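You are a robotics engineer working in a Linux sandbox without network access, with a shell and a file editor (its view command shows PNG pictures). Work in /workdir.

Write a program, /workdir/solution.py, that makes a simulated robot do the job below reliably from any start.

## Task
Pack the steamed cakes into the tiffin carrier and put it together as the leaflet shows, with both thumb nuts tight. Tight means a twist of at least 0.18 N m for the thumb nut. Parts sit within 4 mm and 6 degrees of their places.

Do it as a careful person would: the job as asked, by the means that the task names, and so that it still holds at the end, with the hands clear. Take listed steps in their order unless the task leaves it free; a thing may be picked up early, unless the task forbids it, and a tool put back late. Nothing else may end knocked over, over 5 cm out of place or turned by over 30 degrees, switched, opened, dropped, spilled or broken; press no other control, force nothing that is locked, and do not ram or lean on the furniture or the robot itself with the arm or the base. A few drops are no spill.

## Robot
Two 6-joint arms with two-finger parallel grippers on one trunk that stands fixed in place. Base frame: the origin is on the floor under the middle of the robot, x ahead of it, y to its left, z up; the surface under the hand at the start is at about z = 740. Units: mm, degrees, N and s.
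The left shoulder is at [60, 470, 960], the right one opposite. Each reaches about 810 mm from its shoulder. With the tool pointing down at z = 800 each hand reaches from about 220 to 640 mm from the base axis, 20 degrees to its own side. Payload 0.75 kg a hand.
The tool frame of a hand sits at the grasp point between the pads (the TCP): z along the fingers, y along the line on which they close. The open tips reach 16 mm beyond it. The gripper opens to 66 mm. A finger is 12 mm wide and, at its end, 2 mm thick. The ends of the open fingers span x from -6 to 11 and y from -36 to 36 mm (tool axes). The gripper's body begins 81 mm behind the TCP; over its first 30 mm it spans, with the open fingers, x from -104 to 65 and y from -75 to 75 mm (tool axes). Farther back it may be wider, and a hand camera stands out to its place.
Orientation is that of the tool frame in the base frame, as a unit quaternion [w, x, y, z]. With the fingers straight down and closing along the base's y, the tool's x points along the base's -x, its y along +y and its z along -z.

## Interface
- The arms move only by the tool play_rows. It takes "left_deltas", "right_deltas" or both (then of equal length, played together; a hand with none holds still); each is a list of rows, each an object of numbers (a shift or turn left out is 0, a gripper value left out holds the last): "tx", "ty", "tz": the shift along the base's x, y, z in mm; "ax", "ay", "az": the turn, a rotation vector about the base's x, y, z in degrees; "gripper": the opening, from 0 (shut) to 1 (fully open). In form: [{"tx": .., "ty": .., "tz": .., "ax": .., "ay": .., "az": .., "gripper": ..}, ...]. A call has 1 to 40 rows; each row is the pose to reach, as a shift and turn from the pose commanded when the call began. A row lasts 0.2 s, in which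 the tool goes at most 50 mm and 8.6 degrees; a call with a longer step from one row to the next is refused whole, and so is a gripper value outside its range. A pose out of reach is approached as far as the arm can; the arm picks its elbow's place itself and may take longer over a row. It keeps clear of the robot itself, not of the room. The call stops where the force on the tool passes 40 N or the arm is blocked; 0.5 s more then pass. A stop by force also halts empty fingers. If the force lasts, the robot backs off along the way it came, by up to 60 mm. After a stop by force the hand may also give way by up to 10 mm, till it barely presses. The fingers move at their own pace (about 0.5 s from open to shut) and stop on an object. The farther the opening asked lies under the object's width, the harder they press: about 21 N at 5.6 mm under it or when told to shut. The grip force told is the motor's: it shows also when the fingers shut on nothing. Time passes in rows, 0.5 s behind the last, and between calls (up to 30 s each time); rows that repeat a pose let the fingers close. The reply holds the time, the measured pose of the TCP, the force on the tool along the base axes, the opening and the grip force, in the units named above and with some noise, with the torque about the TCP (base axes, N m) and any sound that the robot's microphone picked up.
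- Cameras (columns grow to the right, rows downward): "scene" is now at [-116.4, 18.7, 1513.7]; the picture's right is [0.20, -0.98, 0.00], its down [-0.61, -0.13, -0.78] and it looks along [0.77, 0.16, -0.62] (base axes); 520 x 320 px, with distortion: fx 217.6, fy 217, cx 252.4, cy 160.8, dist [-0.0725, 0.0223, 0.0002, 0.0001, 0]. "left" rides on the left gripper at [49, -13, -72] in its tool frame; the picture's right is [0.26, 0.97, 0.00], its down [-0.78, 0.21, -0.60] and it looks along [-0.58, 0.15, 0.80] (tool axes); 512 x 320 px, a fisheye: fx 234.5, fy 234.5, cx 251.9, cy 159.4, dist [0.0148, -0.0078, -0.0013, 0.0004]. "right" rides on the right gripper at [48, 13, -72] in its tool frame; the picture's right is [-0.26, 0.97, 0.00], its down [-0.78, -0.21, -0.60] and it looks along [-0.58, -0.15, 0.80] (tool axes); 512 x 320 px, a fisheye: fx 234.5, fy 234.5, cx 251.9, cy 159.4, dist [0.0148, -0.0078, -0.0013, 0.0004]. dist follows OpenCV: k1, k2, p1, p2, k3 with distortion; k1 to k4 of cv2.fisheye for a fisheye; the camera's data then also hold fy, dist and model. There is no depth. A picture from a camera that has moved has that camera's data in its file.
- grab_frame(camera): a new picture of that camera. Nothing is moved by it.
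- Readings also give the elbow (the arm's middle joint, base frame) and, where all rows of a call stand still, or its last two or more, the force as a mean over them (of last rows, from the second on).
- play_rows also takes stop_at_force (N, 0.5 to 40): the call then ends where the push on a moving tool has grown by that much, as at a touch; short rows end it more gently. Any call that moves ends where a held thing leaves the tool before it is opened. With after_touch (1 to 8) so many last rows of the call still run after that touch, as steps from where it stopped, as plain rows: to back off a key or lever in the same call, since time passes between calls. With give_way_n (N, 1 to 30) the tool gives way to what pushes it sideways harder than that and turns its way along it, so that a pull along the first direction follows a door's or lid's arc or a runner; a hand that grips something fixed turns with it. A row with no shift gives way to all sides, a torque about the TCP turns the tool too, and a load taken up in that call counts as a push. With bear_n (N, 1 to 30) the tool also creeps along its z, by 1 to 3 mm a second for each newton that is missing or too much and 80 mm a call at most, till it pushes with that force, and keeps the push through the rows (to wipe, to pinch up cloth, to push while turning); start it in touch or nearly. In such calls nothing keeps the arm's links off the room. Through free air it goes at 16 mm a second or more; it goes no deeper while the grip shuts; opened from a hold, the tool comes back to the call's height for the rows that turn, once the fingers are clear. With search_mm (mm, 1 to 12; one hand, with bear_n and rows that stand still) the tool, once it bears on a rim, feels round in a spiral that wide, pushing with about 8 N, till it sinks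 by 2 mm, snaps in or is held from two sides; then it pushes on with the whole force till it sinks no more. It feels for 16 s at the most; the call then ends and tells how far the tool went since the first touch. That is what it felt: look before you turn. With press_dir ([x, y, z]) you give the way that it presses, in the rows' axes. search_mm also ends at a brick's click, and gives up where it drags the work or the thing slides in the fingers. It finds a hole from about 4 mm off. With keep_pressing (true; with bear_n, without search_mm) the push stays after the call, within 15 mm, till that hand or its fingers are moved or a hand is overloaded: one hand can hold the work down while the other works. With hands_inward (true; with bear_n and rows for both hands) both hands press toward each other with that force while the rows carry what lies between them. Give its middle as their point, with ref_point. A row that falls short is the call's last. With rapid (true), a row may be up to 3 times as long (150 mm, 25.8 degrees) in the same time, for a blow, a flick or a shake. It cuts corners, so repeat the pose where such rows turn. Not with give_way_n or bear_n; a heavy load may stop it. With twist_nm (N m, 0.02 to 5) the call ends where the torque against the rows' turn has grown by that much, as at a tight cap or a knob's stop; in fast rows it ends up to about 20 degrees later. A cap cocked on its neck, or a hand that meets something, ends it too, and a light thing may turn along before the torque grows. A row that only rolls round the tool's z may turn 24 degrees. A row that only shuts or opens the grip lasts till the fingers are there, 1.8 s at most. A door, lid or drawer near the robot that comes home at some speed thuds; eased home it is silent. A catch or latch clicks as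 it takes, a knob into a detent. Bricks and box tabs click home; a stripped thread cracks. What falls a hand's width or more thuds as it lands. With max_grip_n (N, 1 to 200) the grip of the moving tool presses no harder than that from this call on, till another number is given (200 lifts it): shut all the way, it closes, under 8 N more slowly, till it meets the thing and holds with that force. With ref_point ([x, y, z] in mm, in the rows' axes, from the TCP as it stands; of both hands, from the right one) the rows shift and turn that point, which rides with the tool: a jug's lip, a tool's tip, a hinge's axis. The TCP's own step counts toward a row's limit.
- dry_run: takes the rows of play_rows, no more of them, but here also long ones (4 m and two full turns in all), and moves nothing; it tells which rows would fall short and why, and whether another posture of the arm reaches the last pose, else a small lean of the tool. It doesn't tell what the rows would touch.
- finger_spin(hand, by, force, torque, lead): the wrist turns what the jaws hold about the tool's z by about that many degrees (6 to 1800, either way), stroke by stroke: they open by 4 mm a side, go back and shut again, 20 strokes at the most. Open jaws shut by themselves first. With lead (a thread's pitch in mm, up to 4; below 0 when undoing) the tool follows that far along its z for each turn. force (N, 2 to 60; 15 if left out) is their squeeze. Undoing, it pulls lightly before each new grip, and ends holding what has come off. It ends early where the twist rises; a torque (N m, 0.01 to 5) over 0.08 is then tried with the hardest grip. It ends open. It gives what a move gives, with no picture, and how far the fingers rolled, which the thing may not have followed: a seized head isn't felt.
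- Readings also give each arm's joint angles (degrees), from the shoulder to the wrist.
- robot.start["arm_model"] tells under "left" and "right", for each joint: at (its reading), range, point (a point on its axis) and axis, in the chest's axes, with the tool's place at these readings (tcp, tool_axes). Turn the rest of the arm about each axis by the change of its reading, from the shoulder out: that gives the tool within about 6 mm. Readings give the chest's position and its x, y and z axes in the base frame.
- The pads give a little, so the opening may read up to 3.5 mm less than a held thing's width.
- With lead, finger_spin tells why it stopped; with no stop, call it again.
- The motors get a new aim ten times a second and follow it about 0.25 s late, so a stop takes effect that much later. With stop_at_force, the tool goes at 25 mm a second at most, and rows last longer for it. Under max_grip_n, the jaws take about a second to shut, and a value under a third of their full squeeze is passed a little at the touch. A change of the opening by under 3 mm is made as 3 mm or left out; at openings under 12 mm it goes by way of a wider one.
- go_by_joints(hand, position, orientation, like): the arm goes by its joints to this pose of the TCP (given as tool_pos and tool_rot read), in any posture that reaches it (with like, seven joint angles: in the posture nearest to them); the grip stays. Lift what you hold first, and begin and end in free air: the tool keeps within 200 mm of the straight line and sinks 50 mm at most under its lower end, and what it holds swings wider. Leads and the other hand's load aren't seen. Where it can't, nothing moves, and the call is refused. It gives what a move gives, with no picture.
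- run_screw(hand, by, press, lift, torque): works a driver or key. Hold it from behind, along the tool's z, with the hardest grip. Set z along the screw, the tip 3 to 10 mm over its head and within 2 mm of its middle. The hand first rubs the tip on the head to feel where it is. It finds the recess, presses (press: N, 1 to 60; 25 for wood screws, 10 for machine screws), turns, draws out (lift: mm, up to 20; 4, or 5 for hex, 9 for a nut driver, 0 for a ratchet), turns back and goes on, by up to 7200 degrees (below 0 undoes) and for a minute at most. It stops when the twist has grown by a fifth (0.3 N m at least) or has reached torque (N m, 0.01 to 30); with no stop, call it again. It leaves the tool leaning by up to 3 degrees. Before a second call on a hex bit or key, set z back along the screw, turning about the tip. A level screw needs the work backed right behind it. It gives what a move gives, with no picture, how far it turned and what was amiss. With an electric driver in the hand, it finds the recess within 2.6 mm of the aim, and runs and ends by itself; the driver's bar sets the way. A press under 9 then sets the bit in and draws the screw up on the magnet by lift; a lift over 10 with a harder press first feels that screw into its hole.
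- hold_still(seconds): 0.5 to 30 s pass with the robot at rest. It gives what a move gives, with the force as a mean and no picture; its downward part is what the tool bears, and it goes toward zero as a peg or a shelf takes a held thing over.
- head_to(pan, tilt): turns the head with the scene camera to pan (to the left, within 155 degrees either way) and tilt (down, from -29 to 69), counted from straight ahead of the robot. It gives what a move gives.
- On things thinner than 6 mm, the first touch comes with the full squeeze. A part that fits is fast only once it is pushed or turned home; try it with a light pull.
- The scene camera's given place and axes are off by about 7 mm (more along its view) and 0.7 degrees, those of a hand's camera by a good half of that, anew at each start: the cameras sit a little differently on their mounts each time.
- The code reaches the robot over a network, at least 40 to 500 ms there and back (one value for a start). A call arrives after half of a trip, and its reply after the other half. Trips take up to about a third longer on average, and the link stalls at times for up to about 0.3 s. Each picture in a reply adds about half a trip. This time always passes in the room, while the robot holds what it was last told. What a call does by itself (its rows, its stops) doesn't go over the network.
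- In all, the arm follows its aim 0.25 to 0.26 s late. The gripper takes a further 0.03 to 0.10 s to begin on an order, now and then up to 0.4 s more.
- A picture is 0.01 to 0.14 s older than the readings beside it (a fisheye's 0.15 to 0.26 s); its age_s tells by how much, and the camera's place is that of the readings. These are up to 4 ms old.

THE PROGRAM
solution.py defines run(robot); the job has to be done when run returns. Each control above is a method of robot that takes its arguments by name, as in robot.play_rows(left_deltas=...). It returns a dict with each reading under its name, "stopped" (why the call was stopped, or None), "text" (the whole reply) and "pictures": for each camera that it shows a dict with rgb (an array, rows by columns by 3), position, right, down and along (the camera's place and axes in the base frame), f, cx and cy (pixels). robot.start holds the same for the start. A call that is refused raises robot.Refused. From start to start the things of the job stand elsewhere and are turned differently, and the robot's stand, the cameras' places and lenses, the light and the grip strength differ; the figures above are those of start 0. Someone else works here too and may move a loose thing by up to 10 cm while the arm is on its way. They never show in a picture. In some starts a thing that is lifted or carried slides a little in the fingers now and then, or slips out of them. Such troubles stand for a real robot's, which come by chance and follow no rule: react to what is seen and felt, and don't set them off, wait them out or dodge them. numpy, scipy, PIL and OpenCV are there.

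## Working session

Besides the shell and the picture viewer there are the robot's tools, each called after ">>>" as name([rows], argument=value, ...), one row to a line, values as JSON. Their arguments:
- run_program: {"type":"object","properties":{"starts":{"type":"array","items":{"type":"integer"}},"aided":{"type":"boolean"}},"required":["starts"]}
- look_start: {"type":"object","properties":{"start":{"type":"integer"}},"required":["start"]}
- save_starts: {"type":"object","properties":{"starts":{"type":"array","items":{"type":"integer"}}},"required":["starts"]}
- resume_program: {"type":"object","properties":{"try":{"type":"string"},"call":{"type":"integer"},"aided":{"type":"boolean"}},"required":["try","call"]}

Start 0 reads:
time_s: 0.0
left_tool_pos: [269.5, 106.3, 1076.7]
left_tool_rot: [-0.005, 0.002, 1.0, 0.009]
left_ft_force: [0.1, 0.4, 0.4]
left_torque: [0.01, 0.02, 0.01]
left_finger_gap: 65.9
left_grip_force: 0.2
left_joint angles: [60.0, 13.2, 0.0, 69.6, 0.0, 98.5, 59.8]
left_elbow: [123.0, 359.9, 1239.1]
right_tool_pos: [315.1, -160.9, 1060.8]
right_tool_rot: [-0.007, 0.004, 1.0, -0.008]
right_ft_force: [0.8, 0.1, -0.7]
right_torque: [0.0, -0.01, -0.01]
right_finger_gap: 65.9
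right_grip_force: 0.2
right_joint angles: [50.5, 8.9, 0.0, 78.6, 0.1, 93.7, 50.8]
right_elbow: [126.9, -389.0, 1247.1]
chest position: [0.1, 0.1, 960.1]
chest axes: [[1.0, 0.0, 0.0], [0.0, 1.0, 0.0], [0.0, 0.0, 1.0]]
head pan, tilt: [11.7, 38.4]
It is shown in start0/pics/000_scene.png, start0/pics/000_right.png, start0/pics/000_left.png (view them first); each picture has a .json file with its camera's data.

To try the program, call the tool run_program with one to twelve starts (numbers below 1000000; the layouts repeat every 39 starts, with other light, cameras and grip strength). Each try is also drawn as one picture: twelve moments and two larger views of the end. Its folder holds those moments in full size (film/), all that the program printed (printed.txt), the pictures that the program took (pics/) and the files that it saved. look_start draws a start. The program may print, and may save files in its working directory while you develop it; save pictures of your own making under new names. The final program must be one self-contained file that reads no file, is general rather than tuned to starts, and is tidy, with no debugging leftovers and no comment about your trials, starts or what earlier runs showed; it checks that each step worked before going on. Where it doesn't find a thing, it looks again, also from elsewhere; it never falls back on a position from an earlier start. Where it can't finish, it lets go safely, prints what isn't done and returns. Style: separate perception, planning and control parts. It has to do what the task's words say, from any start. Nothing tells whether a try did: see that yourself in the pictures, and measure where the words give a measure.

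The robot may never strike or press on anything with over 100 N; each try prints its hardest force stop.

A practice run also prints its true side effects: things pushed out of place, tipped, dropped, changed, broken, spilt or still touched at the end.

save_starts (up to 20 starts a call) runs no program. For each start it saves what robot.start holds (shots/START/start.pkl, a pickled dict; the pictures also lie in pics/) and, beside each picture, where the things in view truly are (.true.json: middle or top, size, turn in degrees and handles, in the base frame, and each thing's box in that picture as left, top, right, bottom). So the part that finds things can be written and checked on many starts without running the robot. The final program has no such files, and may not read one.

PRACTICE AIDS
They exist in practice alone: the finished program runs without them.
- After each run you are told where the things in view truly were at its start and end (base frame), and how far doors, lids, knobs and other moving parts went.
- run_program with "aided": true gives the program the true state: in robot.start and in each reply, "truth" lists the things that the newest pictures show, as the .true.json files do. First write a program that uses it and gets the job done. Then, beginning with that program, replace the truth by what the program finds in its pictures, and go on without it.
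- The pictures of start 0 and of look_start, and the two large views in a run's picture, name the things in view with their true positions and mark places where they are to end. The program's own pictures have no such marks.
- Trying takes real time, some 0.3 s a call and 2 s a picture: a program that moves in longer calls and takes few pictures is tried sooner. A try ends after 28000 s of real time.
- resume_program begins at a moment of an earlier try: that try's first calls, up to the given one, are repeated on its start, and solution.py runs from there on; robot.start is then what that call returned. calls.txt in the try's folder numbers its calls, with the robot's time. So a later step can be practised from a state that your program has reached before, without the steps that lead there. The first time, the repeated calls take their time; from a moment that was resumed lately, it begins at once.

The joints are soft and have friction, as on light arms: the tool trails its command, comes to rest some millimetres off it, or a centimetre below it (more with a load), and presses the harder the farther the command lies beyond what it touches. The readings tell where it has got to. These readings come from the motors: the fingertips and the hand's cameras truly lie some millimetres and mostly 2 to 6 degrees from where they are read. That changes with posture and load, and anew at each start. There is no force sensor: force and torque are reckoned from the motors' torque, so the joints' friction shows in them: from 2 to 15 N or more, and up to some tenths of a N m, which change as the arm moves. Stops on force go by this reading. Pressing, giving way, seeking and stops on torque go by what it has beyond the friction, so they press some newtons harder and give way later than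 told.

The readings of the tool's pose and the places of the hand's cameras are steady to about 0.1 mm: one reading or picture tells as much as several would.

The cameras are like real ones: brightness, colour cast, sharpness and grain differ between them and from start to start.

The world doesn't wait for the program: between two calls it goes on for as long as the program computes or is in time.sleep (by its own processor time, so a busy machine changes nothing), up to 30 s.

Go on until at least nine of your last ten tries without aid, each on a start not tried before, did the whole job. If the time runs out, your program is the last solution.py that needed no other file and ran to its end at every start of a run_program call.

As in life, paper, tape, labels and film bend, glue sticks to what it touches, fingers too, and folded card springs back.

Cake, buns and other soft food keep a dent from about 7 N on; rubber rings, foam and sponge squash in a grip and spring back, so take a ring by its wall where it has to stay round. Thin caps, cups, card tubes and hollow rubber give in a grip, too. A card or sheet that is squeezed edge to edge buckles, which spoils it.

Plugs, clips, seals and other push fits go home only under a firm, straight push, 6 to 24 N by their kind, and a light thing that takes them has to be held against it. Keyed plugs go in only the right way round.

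```bash
cd /workdir; ls -laR . | head -60; cat start0/pics/*.json; nproc; free -g; python3 -c "import cv2, scipy, numpy; print(cv2.__version__, scipy.__version__, numpy.__version__)"
```

```text
.:
total 16
drwxr-xr-x  4 agent agent 4096 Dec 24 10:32 .
drwxr-xr-x 22 root  root  4096 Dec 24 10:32 ..
drwxr-xr-x  2 agent agent 4096 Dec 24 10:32 pics
drwxr-xr-x  3 agent agent 4096 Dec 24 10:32 start0

./pics:
total 8
drwxr-xr-x 2 agent agent 4096 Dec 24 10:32 .
drwxr-xr-x 4 agent agent 4096 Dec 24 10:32 ..

./start0:
total 12
drwxr-xr-x 3 agent agent 4096 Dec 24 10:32 .
drwxr-xr-x 4 agent agent 4096 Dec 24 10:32 ..
drwxr-xr-x 2 agent agent 4096 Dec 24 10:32 pics

./start0/pics:
total 784
drwxr-xr-x 2 agent agent   4096 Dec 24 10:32 .
drwxr-xr-x 3 agent agent   4096 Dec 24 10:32 ..
-rw-r--r-- 1 agent agent    272 Jan  1  1970 000_left.json
-rw-r--r-- 1 agent agent 229220 Jan  1  1970 000_left.png
-rw-r--r-- 1 agent agent    276 Jan  1  1970 000_right.json
-rw-r--r-- 1 agent agent 275688 Jan  1  1970 000_right.png
-rw-r--r-- 1 agent agent    273 Jan  1  1970 000_scene.json
-rw-r--r-- 1 agent agent 271560 Jan  1  1970 000_scene.png
{"position": [221.8, 91.9, 1148.5], "right": [-0.2526, 0.9673, 0.0214], "down": [0.7831, 0.1915, 0.5918], "along": [0.5683, 0.1662, -0.8058], "f": 234.5, "cx": 251.9, "cy": 159.4, "fy": 234.5, "dist": [0.0148, -0.0078, -0.0013, 0.0004], "model": "fisheye", "age_s": 0.215}{"position": [268.2, -146.9, 1134.3], "right": [0.2623, 0.9649, -0.0174], "down": [0.7827, -0.2021, 0.5887], "along": [0.5645, -0.1681, -0.8081], "f": 234.5, "cx": 251.9, "cy": 159.4, "fy": 234.5, "dist": [0.0148, -0.0078, -0.0013, 0.0004], "model": "fisheye", "age_s": 0.171}{"position": [-116.4, 18.7, 1513.7], "right": [0.2026, -0.9793, 0.0], "down": [-0.608, -0.1258, -0.7839], "along":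 [0.7677, 0.1589, -0.6209], "f": 217.6, "cx": 252.4, "cy": 160.8, "fy": 217.0, "dist": [-0.0725, 0.0223, 0.0002, 0.0001, 0], "model": "radial", "age_s": 0.026}2
               total        used        free      shared  buff/cache   available
Mem:               3           0           3           0           0           3
Swap:              0           0           0
4.12.0 1.16.1 2.3.5
```

View /workdir/start0/pics/000_scene.png

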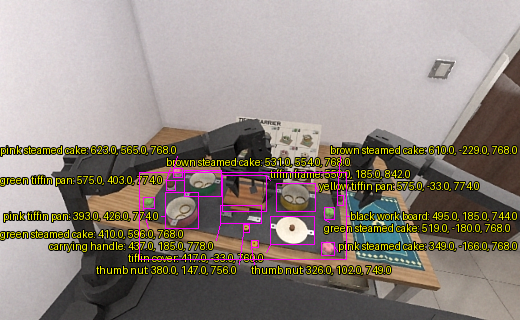

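View /workdir/start0/pics/000_right.png

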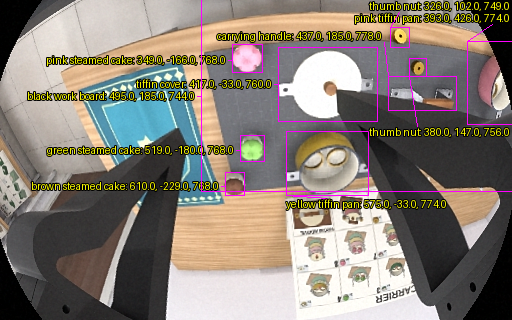

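View /workdir/start0/pics/000_left.png

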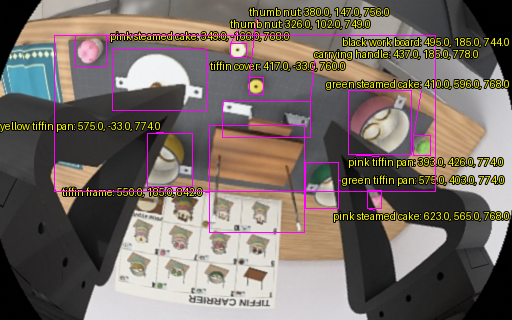

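>>> save_starts(starts=[0,1,2,3,4,5,6,7,8,9,10,11,12,13,14,15,16,17,18,19])

```text
shots/0: start.pkl, pics/000_scene.true.json, pics/000_right.true.json, pics/000_left.true.json
shots/1: start.pkl, pics/000_scene.true.json, pics/000_right.true.json, pics/000_left.true.json
shots/2: start.pkl, pics/000_scene.true.json, pics/000_right.true.json, pics/000_left.true.json
shots/3: start.pkl, pics/000_scene.true.json, pics/000_right.true.json, pics/000_left.true.json
shots/4: start.pkl, pics/000_scene.true.json, pics/000_right.true.json, pics/000_left.true.json
shots/5: start.pkl, pics/000_scene.true.json, pics/000_right.true.json, pics/000_left.true.json
shots/6: start.pkl, pics/000_scene.true.json, pics/000_right.true.json, pics/000_left.true.json
shots/7: start.pkl, pics/000_scene.true.json, pics/000_right.true.json, pics/000_left.true.json
shots/8: start.pkl, pics/000_scene.true.json, pics/000_right.true.json, pics/000_left.true.json
shots/9: start.pkl, pics/000_scene.true.json, pics/000_right.true.json, pics/000_left.true.json
shots/10: start.pkl, pics/000_scene.true.json, pics/000_right.true.json, pics/000_left.true.json
shots/11: start.pkl, pics/000_scene.true.json, pics/000_right.true.json, pics/000_left.true.json
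shots/12: start.pkl, pics/000_scene.true.json, pics/000_right.true.json, pics/000_left.true.json
shots/13: start.pkl, pics/000_scene.true.json, pics/000_right.true.json, pics/000_left.true.json
shots/14: start.pkl, pics/000_scene.true.json, pics/000_right.true.json, pics/000_left.true.json
shots/15: start.pkl, pics/000_scene.true.json, pics/000_right.true.json, pics/000_left.true.json
shots/16: start.pkl, pics/000_scene.true.json, pics/000_right.true.json, pics/000_left.true.json
shots/17: start.pkl, pics/000_scene.true.json, pics/000_right.true.json, pics/000_left.true.json
shots/18: start.pkl, pics/000_scene.true.json, pics/000_right.true.json, pics/000_left.true.json
shots/19: start.pkl, pics/000_scene.true.json, pics/000_right.true.json, pics/000_left.true.json
```

>>> look_start(start=1)

```text
time_s: 0.0
left_tool_pos: [269.4, 106.4, 1070.3]
left_tool_rot: [-0.006, 0.002, 1.0, 0.01]
left_ft_force: [-0.7, -0.2, -0.4]
left_torque: [-0.01, -0.02, 0.01]
left_finger_gap: 66.0
left_grip_force: 0.0
left_joint angles: [60.0, 13.1, 0.0, 70.9, 0.1, 97.3, 59.7]
left_elbow: [123.0, 360.9, 1239.2]
right_tool_pos: [385.4, -157.7, 962.0]
right_tool_rot: [-0.008, -0.003, 1.0, -0.007]
right_ft_force: [-1.1, 0.1, -0.5]
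right_torque: [0.0, -0.01, 0.01]
right_finger_gap: 66.0
right_grip_force: 0.1
right_joint angles: [43.8, 20.5, 0.0, 80.7, 0.0, 80.1, 43.4]
right_elbow: [175.9, -359.2, 1219.9]
chest position: [0.0, 0.2, 959.9]
chest axes: [[1.0, 0.0, 0.0], [0.0, 1.0, 0.0], [0.0, 0.0, 1.0]]
head pan, tilt: [10.7, 40.6]
pictures: runs/002_start1/pics/000_scene.png, runs/002_start1/pics/000_right.png, runs/002_start1/pics/000_left.png
```

```bash
cd /workdir; ls -la shots/0 shots/0/pics runs/*; cat shots/0/pics/000_scene.true.json; python3 -c "
import pickle
d=pickle.load(open('shots/0/start.pkl','rb'))
for k,v in d.items():
    if k=='pictures':
        for c,p in v.items(): print(c,{a:(b if a!='rgb' else b.shape) for a,b in p.items()})
    else: print(k,v)
"
```

```text
runs/002_start1:
total 12
drwxr-xr-x 3 agent agent 4096 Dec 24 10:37 .
drwxr-xr-x 3 agent agent 4096 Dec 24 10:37 ..
drwxr-xr-x 2 agent agent 4096 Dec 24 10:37 pics

shots/0:
total 1468
drwxr-xr-x  3 agent agent    4096 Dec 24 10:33 .
drwxr-xr-x 22 agent agent    4096 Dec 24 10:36 ..
drwxr-xr-x  2 agent agent    4096 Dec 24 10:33 pics
-rw-r--r--  1 agent agent 1487262 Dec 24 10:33 start.pkl

shots/0/pics:
total 776
drwxr-xr-x 2 agent agent   4096 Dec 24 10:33 .
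drwxr-xr-x 3 agent agent   4096 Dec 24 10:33 ..
-rw-r--r-- 1 agent agent    272 Jan  1  1970 000_left.json
-rw-r--r-- 1 agent agent 216822 Jan  1  1970 000_left.png
-rw-r--r-- 1 agent agent   2555 Jan  1  1970 000_left.true.json
-rw-r--r-- 1 agent agent    276 Jan  1  1970 000_right.json
-rw-r--r-- 1 agent agent 272161 Jan  1  1970 000_right.png
-rw-r--r-- 1 agent agent   2498 Jan  1  1970 000_right.true.json
-rw-r--r-- 1 agent agent    273 Jan  1  1970 000_scene.json
-rw-r--r-- 1 agent agent 269006 Jan  1  1970 000_scene.png
-rw-r--r-- 1 agent agent   2653 Jan  1  1970 000_scene.true.json
{"time_s": 0.0, "things": [{"name": "tiffin frame", "centre": [550.0, 185.0, 842.0], "size": [190.0, 135.0, 187.0], "yaw": -90.0, "tilt": 0, "foot_top_z": [749.0, 936.0], "box": [222, 175, 266, 211]}, {"name": "green tiffin pan", "centre": [575.0, 403.0, 774.0], "size": [174.0, 126.0, 50.0], "yaw": -90.0, "tilt": 0, "foot_top_z": [749.0, 799.0], "box": [184, 170, 221, 196]}, {"name": "green steamed cake", "centre": [410.0, 596.0, 768.0], "size": [42.0, 42.0, 38.0], "yaw": 114.0, "tilt": 0, "foot_top_z": [749.0, 787.0], "box": [143, 197, 154, 208]}, {"name": "green steamed cake", "centre": [519.0, -180.0, 768.0], "size": [42.0, 42.0, 38.0], "yaw": -94.0, "tilt": 0, "foot_top_z": [749.0, 787.0], "box": [324, 207, 334, 219]}, {"name": "yellow tiffin pan", "centre": [575.0, -33.0, 774.0], "size": [174.0, 126.0, 50.0], "yaw": -90.0, "tilt": 0, "foot_top_z": [749.0, 799.0], "box": [276, 183, 315, 211]}, {"name": "brown steamed cake", "centre": [531.0, 554.0, 768.0], "size": [42.0, 42.0, 38.0], "yaw": -176.0, "tilt": 0, "foot_top_z": [749.0, 787.0], "box": [166, 180, 175, 190]}, {"name": "brown steamed cake", "centre": [610.0, -229.0, 768.0], "size": [42.0, 42.0, 38.0], "yaw": 92.0, "tilt": 0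, "foot_top_z": [749.0, 787.0], "box": [337, 195, 343, 205]}, {"name": "pink tiffin pan", "centre": [393.0, 426.0, 774.0], "size": [174.0, 126.0, 50.0], "yaw": 6.0, "tilt": 0, "foot_top_z": [749.0, 799.0], "box": [165, 192, 198, 228]}, {"name": "pink steamed cake", "centre": [623.0, 565.0, 768.0], "size": [42.0, 42.0, 38.0], "yaw": -167.0, "tilt": 0, "foot_top_z": [749.0, 787.0], "box": [173, 168, 182, 177]}, {"name": "pink steamed cake", "centre": [349.0, -166.0, 768.0], "size": [42.0, 42.0, 38.0], "yaw": 43.0, "tilt": 0, "foot_top_z": [749.0, 787.0], "box": [321, 242, 334, 255]}, {"name": "tiffin cover", "centre": [417.0, -33.0, 760.0], "size": [174.0, 127.0, 22.0], "yaw": -90.0, "tilt": 0, "foot_top_z": [749.0, 771.0], "box": [270, 216, 314, 244]}, {"name": "carrying handle", "centre": [437.0, 185.0, 778.0], "size": [174.0, 22.0, 58.0], "yaw": -90.0, "tilt": 0, "foot_top_z": [749.0, 807.0], "box": [220, 205, 261, 223]}, {"name": "thumb nut", "centre": [326.0, 102.0, 749.0], "size": [26.0, 26.0, 15.0], "yaw": 25.0, "tilt": 20, "foot_top_z": [736.0, 762.0], "box": [251, 240, 258, 247]}, {"name": "thumb nut", "centre": [380.0, 147.0, 756.0], "size": [26.0, 26.0, 15.0], "yaw": -90.0, "tilt": 0, "foot_top_z": [749.0, 764.0], "box": [243, 224, 249, 232]}, {"name": "black work board", "centre": [495.0, 185.0, 744.0], "size": [840.0, 320.0, 9.0], "yaw": -90.0, "tilt": 0, "foot_top_z": [740.0, 749.0], "box": [139, 172, 346, 259]}]}stopped None
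text time_s: 0.0
left_tool_pos: [269.5, 106.3, 1076.7]
left_tool_rot: [-0.005, 0.002, 1.0, 0.009]
left_ft_force: [0.1, 0.4, 0.4]
left_torque: [0.01, 0.02, 0.01]
left_finger_gap: 65.9
left_grip_force: 0.2
left_joint angles: [60.0, 13.2, 0.0, 69.6, 0.0, 98.5, 59.8]
left_elbow: [123.0, 359.9, 1239.1]
right_tool_pos: [315.1, -160.9, 1060.8]
right_tool_rot: [-0.007, 0.004, 1.0, -0.008]
right_ft_force: [0.8, 0.1, -0.7]
right_torque: [0.0, -0.01, -0.01]
right_finger_gap: 65.9
right_grip_force: 0.2
right_joint angles: [50.5, 8.9, 0.0, 78.6, 0.1, 93.7, 50.8]
right_elbow: [126.9, -389.0, 1247.1]
chest position: [0.1, 0.1, 960.1]
chest axes: [[1.0, 0.0, 0.0], [0.0, 1.0, 0.0], [0.0, 0.0, 1.0]]
head pan, tilt: [11.7, 38.4]
time_s 0.0
left_tool_pos [269.5, 106.3, 1076.7]
left_tool_rot [-0.005, 0.002, 1.0, 0.009]
left_ft_force [0.1, 0.4, 0.4]
left_torque [0.01, 0.02, 0.01]
left_finger_gap 65.9
left_grip_force 0.2
left_joint angles [60.0, 13.2, 0.0, 69.6, 0.0, 98.5, 59.8]
left_elbow [123.0, 359.9, 1239.1]
right_tool_pos [315.1, -160.9, 1060.8]
right_tool_rot [-0.007, 0.004, 1.0, -0.008]
right_ft_force [0.8, 0.1, -0.7]
right_torque [0.0, -0.01, -0.01]
right_finger_gap 65.9
right_grip_force 0.2
right_joint angles [50.5, 8.9, 0.0, 78.6, 0.1, 93.7, 50.8]
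right_elbow [126.9, -389.0, 1247.1]
chest position [0.1, 0.1, 960.1]
chest axes [[1.0, 0.0, 0.0], [0.0, 1.0, 0.0], [0.0, 0.0, 1.0]]
head pan, tilt [11.7, 38.4]
scene {'position': array([-116.4,   18.7, 1513.7]), 'right': array([ 0.2026, -0.9793,  0.    ]), 'down': array([-0.608 , -0.1258, -0.7839]), 'along': array([ 0.7677,  0.1589, -0.6209]), 'f': 217.6, 'cx': 252.4, 'cy': 160.8, 'fy': 217.0, 'dist': array([-0.0725,  0.0223,  0.0002,  0.0001,  0.    ]), 'model': 'radial', 'age_s': 0.026, 'rgb': (320, 520, 3)}
right {'position': array([ 268.2, -146.9, 1134.3]), 'right': array([ 0.2623,  0.9649, -0.0174]), 'down': array([ 0.7827, -0.2021,  0.5887]), 'along': array([ 0.5645, -0.1681, -0.8081]), 'f': 234.5, 'cx': 251.9, 'cy': 159.4, 'fy': 234.5, 'dist': array([ 0.0148, -0.0078, -0.0013,  0.0004]), 'model': 'fisheye', 'age_s': 0.171, 'rgb': (320, 512, 3)}
left {'position': array([ 221.8,   91.9, 1148.5]), 'right': array([-0.2526,  0.9673,  0.0214]), 'down': array([0.7831, 0.1915, 0.5918]), 'along': array([ 0.5683,  0.1662, -0.8058]), 'f': 234.5, 'cx': 251.9, 'cy': 159.4, 'fy': 234.5, 'dist': array([ 0.0148, -0.0078, -0.0013,  0.0004]), 'model': 'fisheye', 'age_s': 0.215, 'rgb': (320, 512, 3)}
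arm_model {'left': {'at': [60.02, 13.19, 0.01, 69.56, 0.05, 98.47, 59.79], 'range': [[-175.0, 175.0], [-104.0, 70.0], [0.0, 0.0], [2.0, 178.0], [-175.0, 175.0], [-105.0, 126.0], [-175.0, 175.0]], 'point': [[60.0, 470.0, -48.0], [60.0, 470.0, 0.0], [60.0, 470.0, 0.0], [123.2, 360.5, 278.5], [222.3, 188.6, 303.8], [271.9, 102.7, 316.4], [270.7, 104.6, 211.7]], 'axis': [[0.0, 0.0, -1.0], [0.8662, 0.4997, 0.0], [0.0, 0.0, 0.0], [0.8662, 0.4997, 0.0], [-0.4957, 0.8593, -0.1263], [0.8663, 0.4996, -0.0008], [0.0113, -0.018, 0.9998]], 'slides': [False, False, False, False, False, False, False], 'tcp': [269.7, 106.3, 116.7], 'tool_axes': [[-0.9999, 0.0032, 0.0106], [0.0034, 0.9998, 0.0179], [-0.0105, 0.018, -0.9998]]}, 'right': {'at': [50.46, 8.87, 0.0, 78.59, 0.06, 93.74, 50.79], 'range': [[-175.0, 175.0], [-104.0, 70.0], [0.0, 0.0], [2.0, 178.0], [-175.0, 175.0], [-105.0, 126.0], [-175.0, 175.0]], 'point': [[60.0, -470.0, -48.1], [60.0, -470.0, 0.0], [60.0, -470.0, 0.0], [126.9, -388.9, 287.2], [254.1, -234.9, 296.1], [317.7, -157.8, 300.5], [316.2, -159.4, 195.8]], 'axis': [[0.0, 0.0, 1.0], [-0.7712, 0.6366, 0.0], [0.0, 0.0, 0.0], [-0.7712, 0.6366, 0.0], [0.636, 0.7704, 0.0443], [-0.7712, 0.6366, 0.001], [-0.0141, -0.0156, -0.9998]], 'slides': [False, False, False, False, False, False, False], 'tcp': [315.0, -160.9, 100.8], 'tool_axes': [[-0.9999, 0.0066, 0.0132], [0.0064, 0.9999, -0.0157], [-0.0133, -0.0156, -0.9998]]}}
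```

>>> save_starts(starts=[20,21,22,23,24,25,26,27,28,29,30,31,32,33,34,35,36,37,38])

```text
shots/20: start.pkl, pics/000_scene.true.json, pics/000_right.true.json, pics/000_left.true.json
shots/21: start.pkl, pics/000_scene.true.json, pics/000_right.true.json, pics/000_left.true.json
shots/22: start.pkl, pics/000_scene.true.json, pics/000_right.true.json, pics/000_left.true.json
shots/23: start.pkl, pics/000_scene.true.json, pics/000_right.true.json, pics/000_left.true.json
shots/24: start.pkl, pics/000_scene.true.json, pics/000_right.true.json, pics/000_left.true.json
shots/25: start.pkl, pics/000_scene.true.json, pics/000_right.true.json, pics/000_left.true.json
shots/26: start.pkl, pics/000_scene.true.json, pics/000_right.true.json, pics/000_left.true.json
shots/27: start.pkl, pics/000_scene.true.json, pics/000_right.true.json, pics/000_left.true.json
shots/28: start.pkl, pics/000_scene.true.json, pics/000_right.true.json, pics/000_left.true.json
shots/29: start.pkl, pics/000_scene.true.json, pics/000_right.true.json, pics/000_left.true.json
shots/30: start.pkl, pics/000_scene.true.json, pics/000_right.true.json, pics/000_left.true.json
shots/31: start.pkl, pics/000_scene.true.json, pics/000_right.true.json, pics/000_left.true.json
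shots/32: start.pkl, pics/000_scene.true.json, pics/000_right.true.json, pics/000_left.true.json
shots/33: start.pkl, pics/000_scene.true.json, pics/000_right.true.json, pics/000_left.true.json
shots/34: start.pkl, pics/000_scene.true.json, pics/000_right.true.json, pics/000_left.true.json
shots/35: start.pkl, pics/000_scene.true.json, pics/000_right.true.json, pics/000_left.true.json
shots/36: start.pkl, pics/000_scene.true.json, pics/000_right.true.json, pics/000_left.true.json
shots/37: start.pkl, pics/000_scene.true.json, pics/000_right.true.json, pics/000_left.true.json
shots/38: start.pkl, pics/000_scene.true.json, pics/000_right.true.json, pics/000_left.true.json
```

```bash
cd /workdir; mkdir -p dev v; cat > dev/up.py <<'E'
import sys,cv2
# up.py out scale in [x0 y0 x1 y1]
o,s,i=sys.argv[1:4]
im=cv2.imread(i)
if len(sys.argv)>4:
    x0,y0,x1,y1=map(int,sys.argv[4:8]); im=im[y0:y1,x0:x1]
cv2.imwrite(o,cv2.resize(im,None,fx=float(s),fy=float(s),interpolation=cv2.INTER_CUBIC))
E
python3 dev/up.py v/a.png 3 shots/0/pics/000_left.png; python3 dev/up.py v/b.png 3 shots/0/pics/000_right.png; python3 dev/up.py v/c.png 5 shots/0/pics/000_scene.png 120 100 420 300
python3 - <<'E'
import json
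for s in range(39):
    T={}
    for c in ['scene','left','right']:
        for t in json.load(open(f'shots/{s}/pics/000_{c}.true.json'))['things']:
            T[(t['name'],tuple(t['centre']))]=t
    print(s,' | '.join(f"{t['name'].replace('tiffin ','').replace('steamed ','').replace('carrying ','').replace('thumb ','').replace('black work ','')} {t['centre'][0]:.0f},{t['centre'][1]:.0f},{t['centre'][2]:.0f} y{t['yaw']:.0f}"+(f" t{t['tilt']}" if t['tilt'] else '') for k,t in sorted(T.items()) if 'cake' not in t['name']))
E
```

```text
0 board 495,185,744 y-90 | handle 437,185,778 y-90 | green pan 575,403,774 y-90 | pink pan 393,426,774 y6 | nut 326,102,749 y25 t20 | nut 380,147,756 y-90 | cover 417,-33,760 y-90 | frame 550,185,842 y-90 | yellow pan 575,-33,774 y-90Traceback (most recent call last):
  File "<stdin>", line 7, in <module>
  File "<stdin>", line 7, in <genexpr>
KeyError: 'yaw'
```

View /workdir/v/a.png

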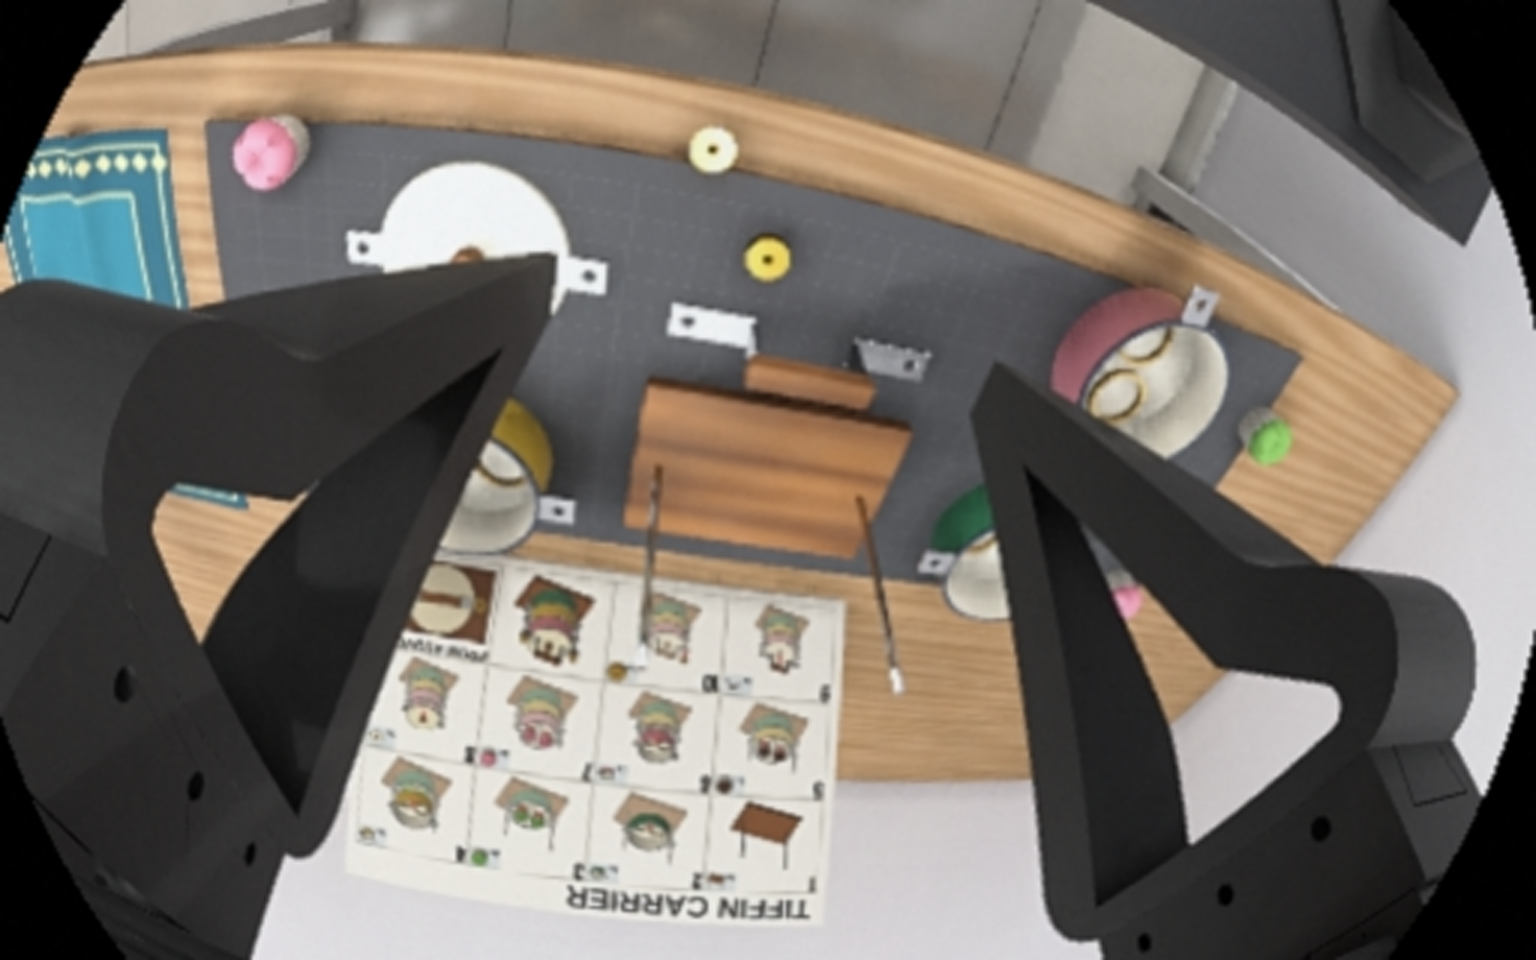

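View /workdir/v/b.png

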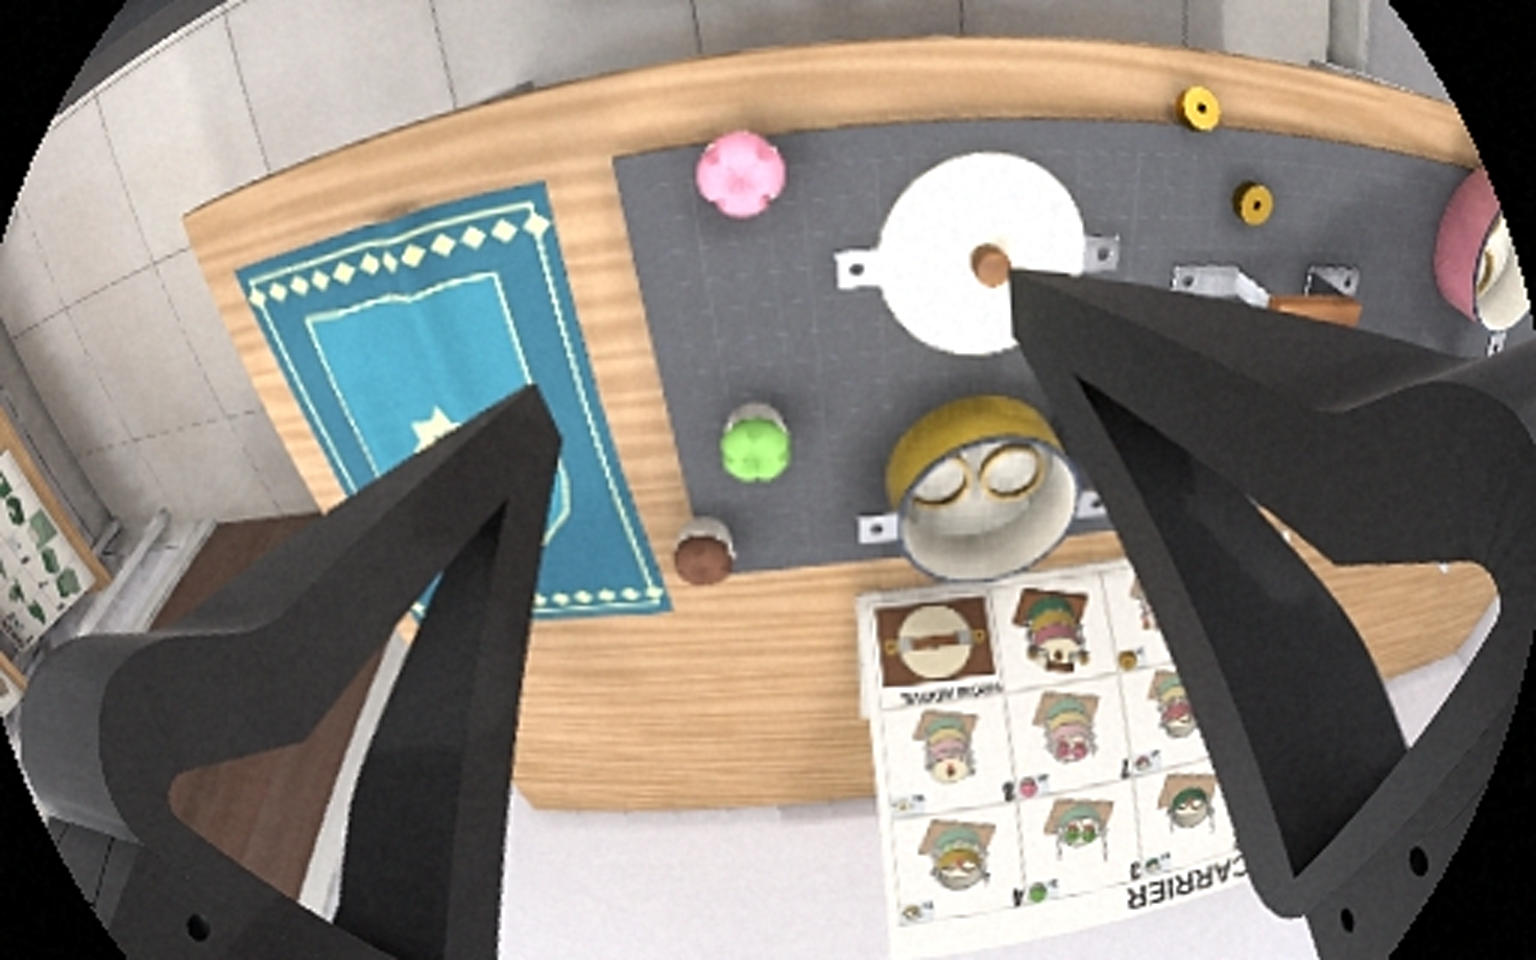

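View /workdir/v/c.png

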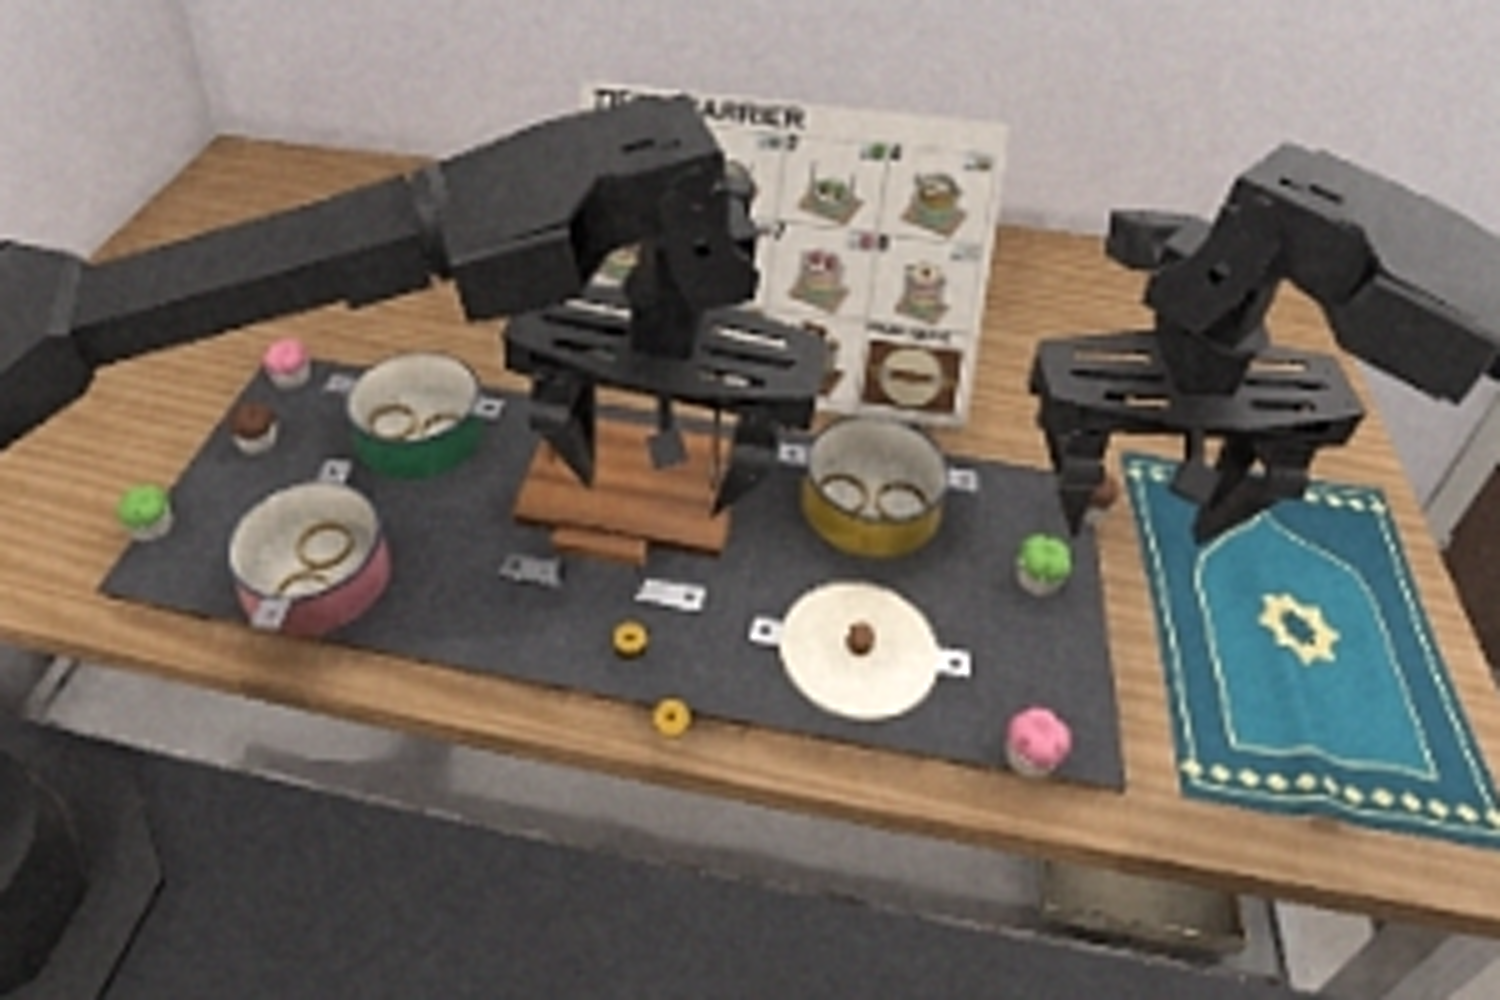

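```bash
cd /workdir; python3 - <<'E'
import json
for s in range(39):
    T={}
    for c in ['scene','left','right']:
        for t in json.load(open(f'shots/{s}/pics/000_{c}.true.json'))['things']:
            if 'centre' not in t: print(t); continue
            T[(t['name'],tuple(t['centre']))]=t
    print(s,' | '.join(f"{t['name'].replace('tiffin ','').replace('steamed ','').replace('carrying ','').replace('thumb ','').replace('black work ','')} {t['centre'][0]:.0f},{t['centre'][1]:.0f},{t['centre'][2]:.0f} y{t.get('yaw','-')}"+(f" t{t['tilt']}" if t.get('tilt') else '') for k,t in sorted(T.items()) if 'cake' not in t['name']).replace('.0',''))
E
```

```text
0 board 495,185,744 y-90 | handle 437,185,778 y-90 | green pan 575,403,774 y-90 | pink pan 393,426,774 y6 | nut 326,102,749 y25 t20 | nut 380,147,756 y-90 | cover 417,-33,760 y-90 | frame 550,185,842 y-90 | yellow pan 575,-33,774 y-90
1 board 545,185,744 y-90 | handle 487,185,778 y-90 | green pan 625,403,774 y-90 | pink pan 442,408,774 y28 | prayer mat 570,-395,742 y- | nut 376,110,749 y114 t21 | nut 430,147,756 y-90 | cover 467,-33,760 y-90 | frame 600,185,842 y-90 | yellow pan 625,-33,774 y-90
2 board 445,85,744 y-90 | handle 387,85,778 y-90 | green pan 525,303,774 y-90 | pink pan 367,303,774 y-90 | prayer mat 470,-495,742 y- | nut 303,83,756 y173 | nut 305,42,756 y-5 | cover 341,-133,760 y135 | frame 500,85,842 y-90 | yellow pan 525,-133,774 y-90
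3 board 490,177,744 y-91 | handle 432,178,778 y-91 | green pan 575,393,774 y-91 | pink pan 384,378,774 y-171 | prayer mat 520,-395,742 y- | nut 351,113,756 y-165 | nut 377,161,756 y-5 | cover 408,-40,760 y-91 | frame 545,176,842 y-91 | yellow pan 566,-43,774 y-91
4 board 496,285,744 y-89 | handle 396,299,778 y90 | green pan 572,504,774 y-89 | pink pan 414,502,774 y-89 | prayer mat 520,-295,742 y- | nut 347,220,756 y-139 | nut 350,295,756 y50 | cover 421,66,760 y-89 | frame 551,286,842 y-89 | yellow pan 579,68,774 y-89
5 board 495,185,744 y-90 | handle 437,185,778 y-90 | green pan 575,403,774 y-90 | pink pan 376,393,774 y20 | nut 326,209,751 y-136 t49 | nut 380,147,756 y-90 | cover 399,-51,760 y168 | frame 584,175,842 y-88 | yellow pan 575,-33,774 y-90
6 board 546,201,744 y-90 | handle 488,201,778 y-90 | green pan 628,418,774 y-90 | pink pan 470,419,774 y-90 | nut 416,263,756 y134 | nut 422,115,756 y180 | cover 467,-17,760 y-90 | frame 601,200,842 y-90 | yellow pan 625,-18,774 y-90
7 board 445,185,744 y-90 | handle 387,185,778 y-90 | green pan 525,403,774 y-90 | pink pan 338,438,774 y-107 | prayer mat 470,-395,742 y- | nut 288,278,756 y120 | nut 328,125,756 y-1 | cover 367,-33,760 y-90 | frame 500,185,842 y-90 | yellow pan 525,-33,774 y-90
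8 board 545,85,744 y-90 | handle 487,85,778 y-90 | green pan 612,279,774 y90 | pink pan 467,303,774 y-90 | nut 405,50,756 y92 | nut 435,95,756 y166 | cover 411,-125,760 y62 | frame 600,85,842 y-90 | yellow pan 625,-133,774 y-90
9 board 545,185,744 y-90 | handle 487,185,778 y-90 | green pan 648,425,774 y98 | pink pan 427,385,774 y90 | nut 400,144,756 y-117 | nut 531,313,756 y-115 | cover 467,-33,760 y-90 | frame 600,185,842 y-90 | yellow pan 625,-33,774 y-90
10 board 450,140,744 y-90 | handle 388,168,778 y96 | green pan 536,342,774 y-91 | leaflet 759,102,873 y-88 | pink pan 370,358,774 y-90 | nut 309,212,756 y132 | nut 401,25,756 y103 | cover 370,-114,760 y-4 | frame 504,140,842 y-90 | yellow pan 553,-83,774 y92
11 board 544,288,744 y-91 | handle 486,289,778 y-91 | green pan 627,505,774 y-91 | pink pan 408,533,774 y-124 | nut 410,347,756 y-8 | nut 427,208,756 y-15 | cover 439,103,760 y178 | frame 599,287,842 y-91 | yellow pan 621,69,774 y-91
12 board 499,232,744 y-90 | handle 441,232,778 y-90 | green pan 580,449,774 y-90 | pink pan 378,462,774 y58 | nut 348,308,756 y-123 | nut 384,194,756 y-90 | cover 382,25,760 y-99 | frame 554,231,842 y-90 | yellow pan 578,13,774 y-90
13 board 445,135,744 y-90 | handle 387,135,778 y-90 | green pan 525,353,774 y-90 | pink pan 356,369,774 y-84 | nut 307,88,756 y109 | nut 311,199,756 y89 | cover 367,-83,760 y-90 | frame 500,135,842 y-90 | yellow pan 525,-83,774 y-90
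14 board 445,285,744 y-90 | handle 387,285,778 y-90 | green pan 525,503,774 y-90 | leaflet 743,376,873 y-89 | pink pan 367,503,774 y-90 | nut 288,370,756 y-135 | nut 311,219,756 y51 | cover 367,67,760 y-90 | frame 500,285,842 y-90 | yellow pan 525,67,774 y-90
15 board 445,185,744 y-90 | handle 387,185,778 y-90 | green pan 555,426,774 y84 | pink pan 346,402,774 y-160 | prayer mat 470,-395,742 y- | nut 330,147,756 y-90 | nut 603,113,756 y-159 | cover 323,-15,760 y86 | frame 500,185,842 y-90 | yellow pan 525,-33,774 y-90
16 board 545,136,744 y-93 | handle 487,139,778 y-93 | green pan 637,349,774 y-93 | pink pan 496,369,774 y-92 | nut 371,53,751 y98 t48 | nut 428,105,756 y-93 | cover 455,-77,760 y-93 | frame 600,133,842 y-93 | yellow pan 612,-86,774 y-93
17 board 541,149,744 y-89 | handle 483,148,778 y-89 | green pan 617,369,774 y-89 | pink pan 434,373,774 y160 | nut 403,244,756 y60 | nut 415,81,756 y-120 | cover 467,-70,760 y-89 | frame 596,150,842 y-89 | yellow pan 625,-67,774 y-89
18 board 495,85,744 y-90 | handle 437,85,778 y-90 | green pan 575,303,774 y-90 | pink pan 383,307,774 y92 | prayer mat 520,-495,742 y- | nut 326,135,751 y63 t48 | nut 347,51,756 y-115 | cover 396,-109,760 y16 | frame 550,85,842 y-90 | yellow pan 575,-133,774 y-90
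19 board 445,185,744 y-90 | handle 387,185,778 y-90 | green pan 591,557,774 y-16 | pink pan 367,403,774 y-90 | prayer mat 470,-395,742 y- | nut 295,111,756 y-116 | nut 593,392,756 y179 | cover 358,2,760 y-4 | frame 543,204,842 y-104 | yellow pan 525,-33,774 y-90
20 board 491,123,744 y-92 | handle 433,124,778 y-92 | green pan 577,338,774 y-92 | pink pan 419,343,774 y-92 | prayer mat 520,-445,742 y- | nut 352,57,756 y145 | nut 372,217,756 y110 | cover 407,-93,760 y-92 | frame 582,115,842 y101 | yellow pan 565,-98,774 y-92
21 board 494,306,744 y-91 | handle 436,307,778 y-91 | green pan 579,522,774 y-91 | pink pan 372,526,774 y78 | nut 358,371,756 y95 | nut 379,242,756 y164 | cover 388,96,760 y-70 | frame 549,305,842 y-91 | yellow pan 569,86,774 y-91
22 board 546,162,744 y-88 | handle 488,160,778 y-88 | green pan 619,382,774 y-88 | pink pan 432,367,774 y154 | nut 406,87,756 y-39 | nut 415,180,756 y-123 | cover 472,-69,760 y-86 | frame 601,163,842 y-88 | yellow pan 632,-54,774 y-88
23 board 495,85,744 y-90 | handle 437,85,778 y-90 | green pan 575,303,774 y-90 | pink pan 362,303,774 y58 | prayer mat 520,-495,742 y- | nut 351,148,756 y128 | nut 357,34,756 y-9 | cover 417,-133,760 y-90 | frame 550,85,842 y-90 | yellow pan 575,-133,774 y-90
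24 board 545,235,744 y-90 | handle 488,206,778 y-87 | green pan 625,453,774 y-90 | pink pan 467,453,774 y-90 | prayer mat 570,-345,742 y- | nut 370,239,752 y95 t90 | nut 415,185,756 y-127 | cover 467,17,760 y-90 | frame 600,235,842 y-90 | yellow pan 625,17,774 y-90
25 board 545,186,744 y-89 | handle 487,185,778 y-89 | green pan 655,426,774 y-94 | pink pan 467,391,774 y27 | nut 419,207,756 y68 | nut 436,121,756 y-57 | cover 469,-33,760 y-89 | frame 600,186,842 y-89 | yellow pan 627,-31,774 y-89
26 board 504,140,744 y-91 | handle 446,141,778 y-91 | green pan 585,357,774 y-91 | pink pan 410,356,774 y-168 | nut 359,184,756 y-150 | nut 363,69,756 y-91 | cover 424,-77,760 y-91 | frame 559,140,842 y-91 | yellow pan 582,-79,774 y-91
27 board 445,135,744 y-90 | handle 387,135,778 y-90 | green pan 582,528,774 y97 | pink pan 367,353,774 y-90 | prayer mat 470,-445,742 y- | nut 302,188,756 y-50 | nut 313,102,756 y-8 | cover 367,-83,760 y-90 | frame 500,135,842 y-90 | yellow pan 525,-83,774 y-90
28 board 493,214,744 y-90 | handle 435,213,778 y-90 | green pan 572,432,774 y-90 | pink pan 388,441,774 y107 | prayer mat 520,-345,742 y- | nut 318,193,752 y82 t90 | nut 364,110,756 y103 | cover 415,-5,760 y-90 | frame 548,214,842 y-90 | yellow pan 573,-4,774 y-90
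29 board 549,254,744 y-93 | handle 491,257,778 y-93 | green pan 639,468,774 y-93 | pink pan 481,475,774 y-93 | nut 394,299,756 y-143 | nut 408,167,756 y166 | cover 461,40,760 y-93 | frame 604,252,842 y-93 | yellow pan 619,33,774 y-93
30 board 445,185,744 y-90 | handle 387,185,778 y-90 | green pan 563,392,774 y93 | pink pan 367,403,774 y-90 | prayer mat 470,-395,742 y- | nut 270,172,752 y-92 t90 | nut 300,102,756 y94 | cover 367,-33,760 y-90 | frame 500,185,842 y-90 | yellow pan 525,-33,774 y-90
31 board 545,135,744 y-90 | handle 487,135,778 y-90 | green pan 625,353,774 y-90 | pink pan 467,353,774 y-90 | nut 371,77,752 y-84 t90 | nut 436,32,756 y87 | cover 467,-83,760 y-90 | frame 600,135,842 y-90 | yellow pan 625,-83,774 y-90
32 board 510,145,744 y-91 | handle 452,145,778 y-91 | green pan 593,362,774 y-91 | pink pan 405,371,774 y33 | nut 352,149,756 y10 | nut 360,90,756 y-145 | cover 406,-82,760 y-18 | frame 565,144,842 y-91 | yellow pan 587,-74,774 y-91
33 board 552,241,744 y-90 | handle 494,241,778 y-90 | green pan 631,459,774 y-90 | pink pan 473,458,774 y-90 | prayer mat 570,-345,742 y- | nut 418,337,756 y126 | nut 473,122,756 y147 | cover 439,8,760 y-168 | frame 625,241,842 y116 | yellow pan 633,23,774 y-90
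34 board 545,185,744 y-90 | handle 487,185,778 y-90 | green pan 625,403,774 y-90 | pink pan 467,403,774 y-90 | nut 391,99,756 y26 | nut 430,147,756 y-90 | cover 467,-33,760 y-90 | frame 600,185,842 y-90 | yellow pan 658,-25,774 y88
35 board 495,185,744 y-90 | handle 437,185,778 y-90 | green pan 575,403,774 y-90 | pink pan 417,403,774 y-90 | prayer mat 520,-395,742 y- | nut 325,215,749 y24 t20 | nut 380,147,756 y-90 | cover 417,-33,760 y-90 | frame 550,185,842 y-90 | yellow pan 575,-33,774 y-90
36 board 437,83,744 y-88 | handle 379,81,778 y-88 | green pan 511,303,774 y-88 | pink pan 353,299,774 y-88 | prayer mat 470,-495,742 y- | nut 300,182,756 y16 | nut 323,42,756 y-88 | cover 365,-137,760 y-88 | frame 514,60,842 y12 | yellow pan 523,-133,774 y-88
37 board 545,185,744 y-90 | handle 487,185,778 y-90 | green pan 625,403,774 y-90 | pink pan 471,386,774 y-91 | nut 392,91,756 y-29 | nut 438,117,756 y4 | cover 451,-26,760 y-11 | frame 600,185,842 y-90 | yellow pan 625,-33,774 y-90
38 board 495,85,744 y-90 | handle 437,85,778 y-90 | green pan 575,303,774 y-90 | pink pan 354,335,774 y-75 | prayer mat 520,-495,742 y- | nut 348,175,756 y-68 | nut 359,54,756 y26 | cover 417,-133,760 y-90 | frame 550,85,842 y-90 | yellow pan 575,-133,774 y-90
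```

```bash
cd /workdir; python3 - <<'E'
import cv2,numpy as np
for k in range(0,39,12):
    ims=[]
    for s in range(k,k+12):
        if s<39:
            im=cv2.imread(f'shots/{s}/pics/000_scene.png')
            cv2.putText(im,str(s),(5,25),0,0.8,(0,0,255),2)
        else: im=np.zeros((320,520,3),np.uint8)
        ims.append(im)
    cv2.imwrite(f'v/m{k//12}.png',np.vstack([np.hstack(ims[i:i+3]) for i in range(0,12,3)]))
E
```

```text
(no output)
```

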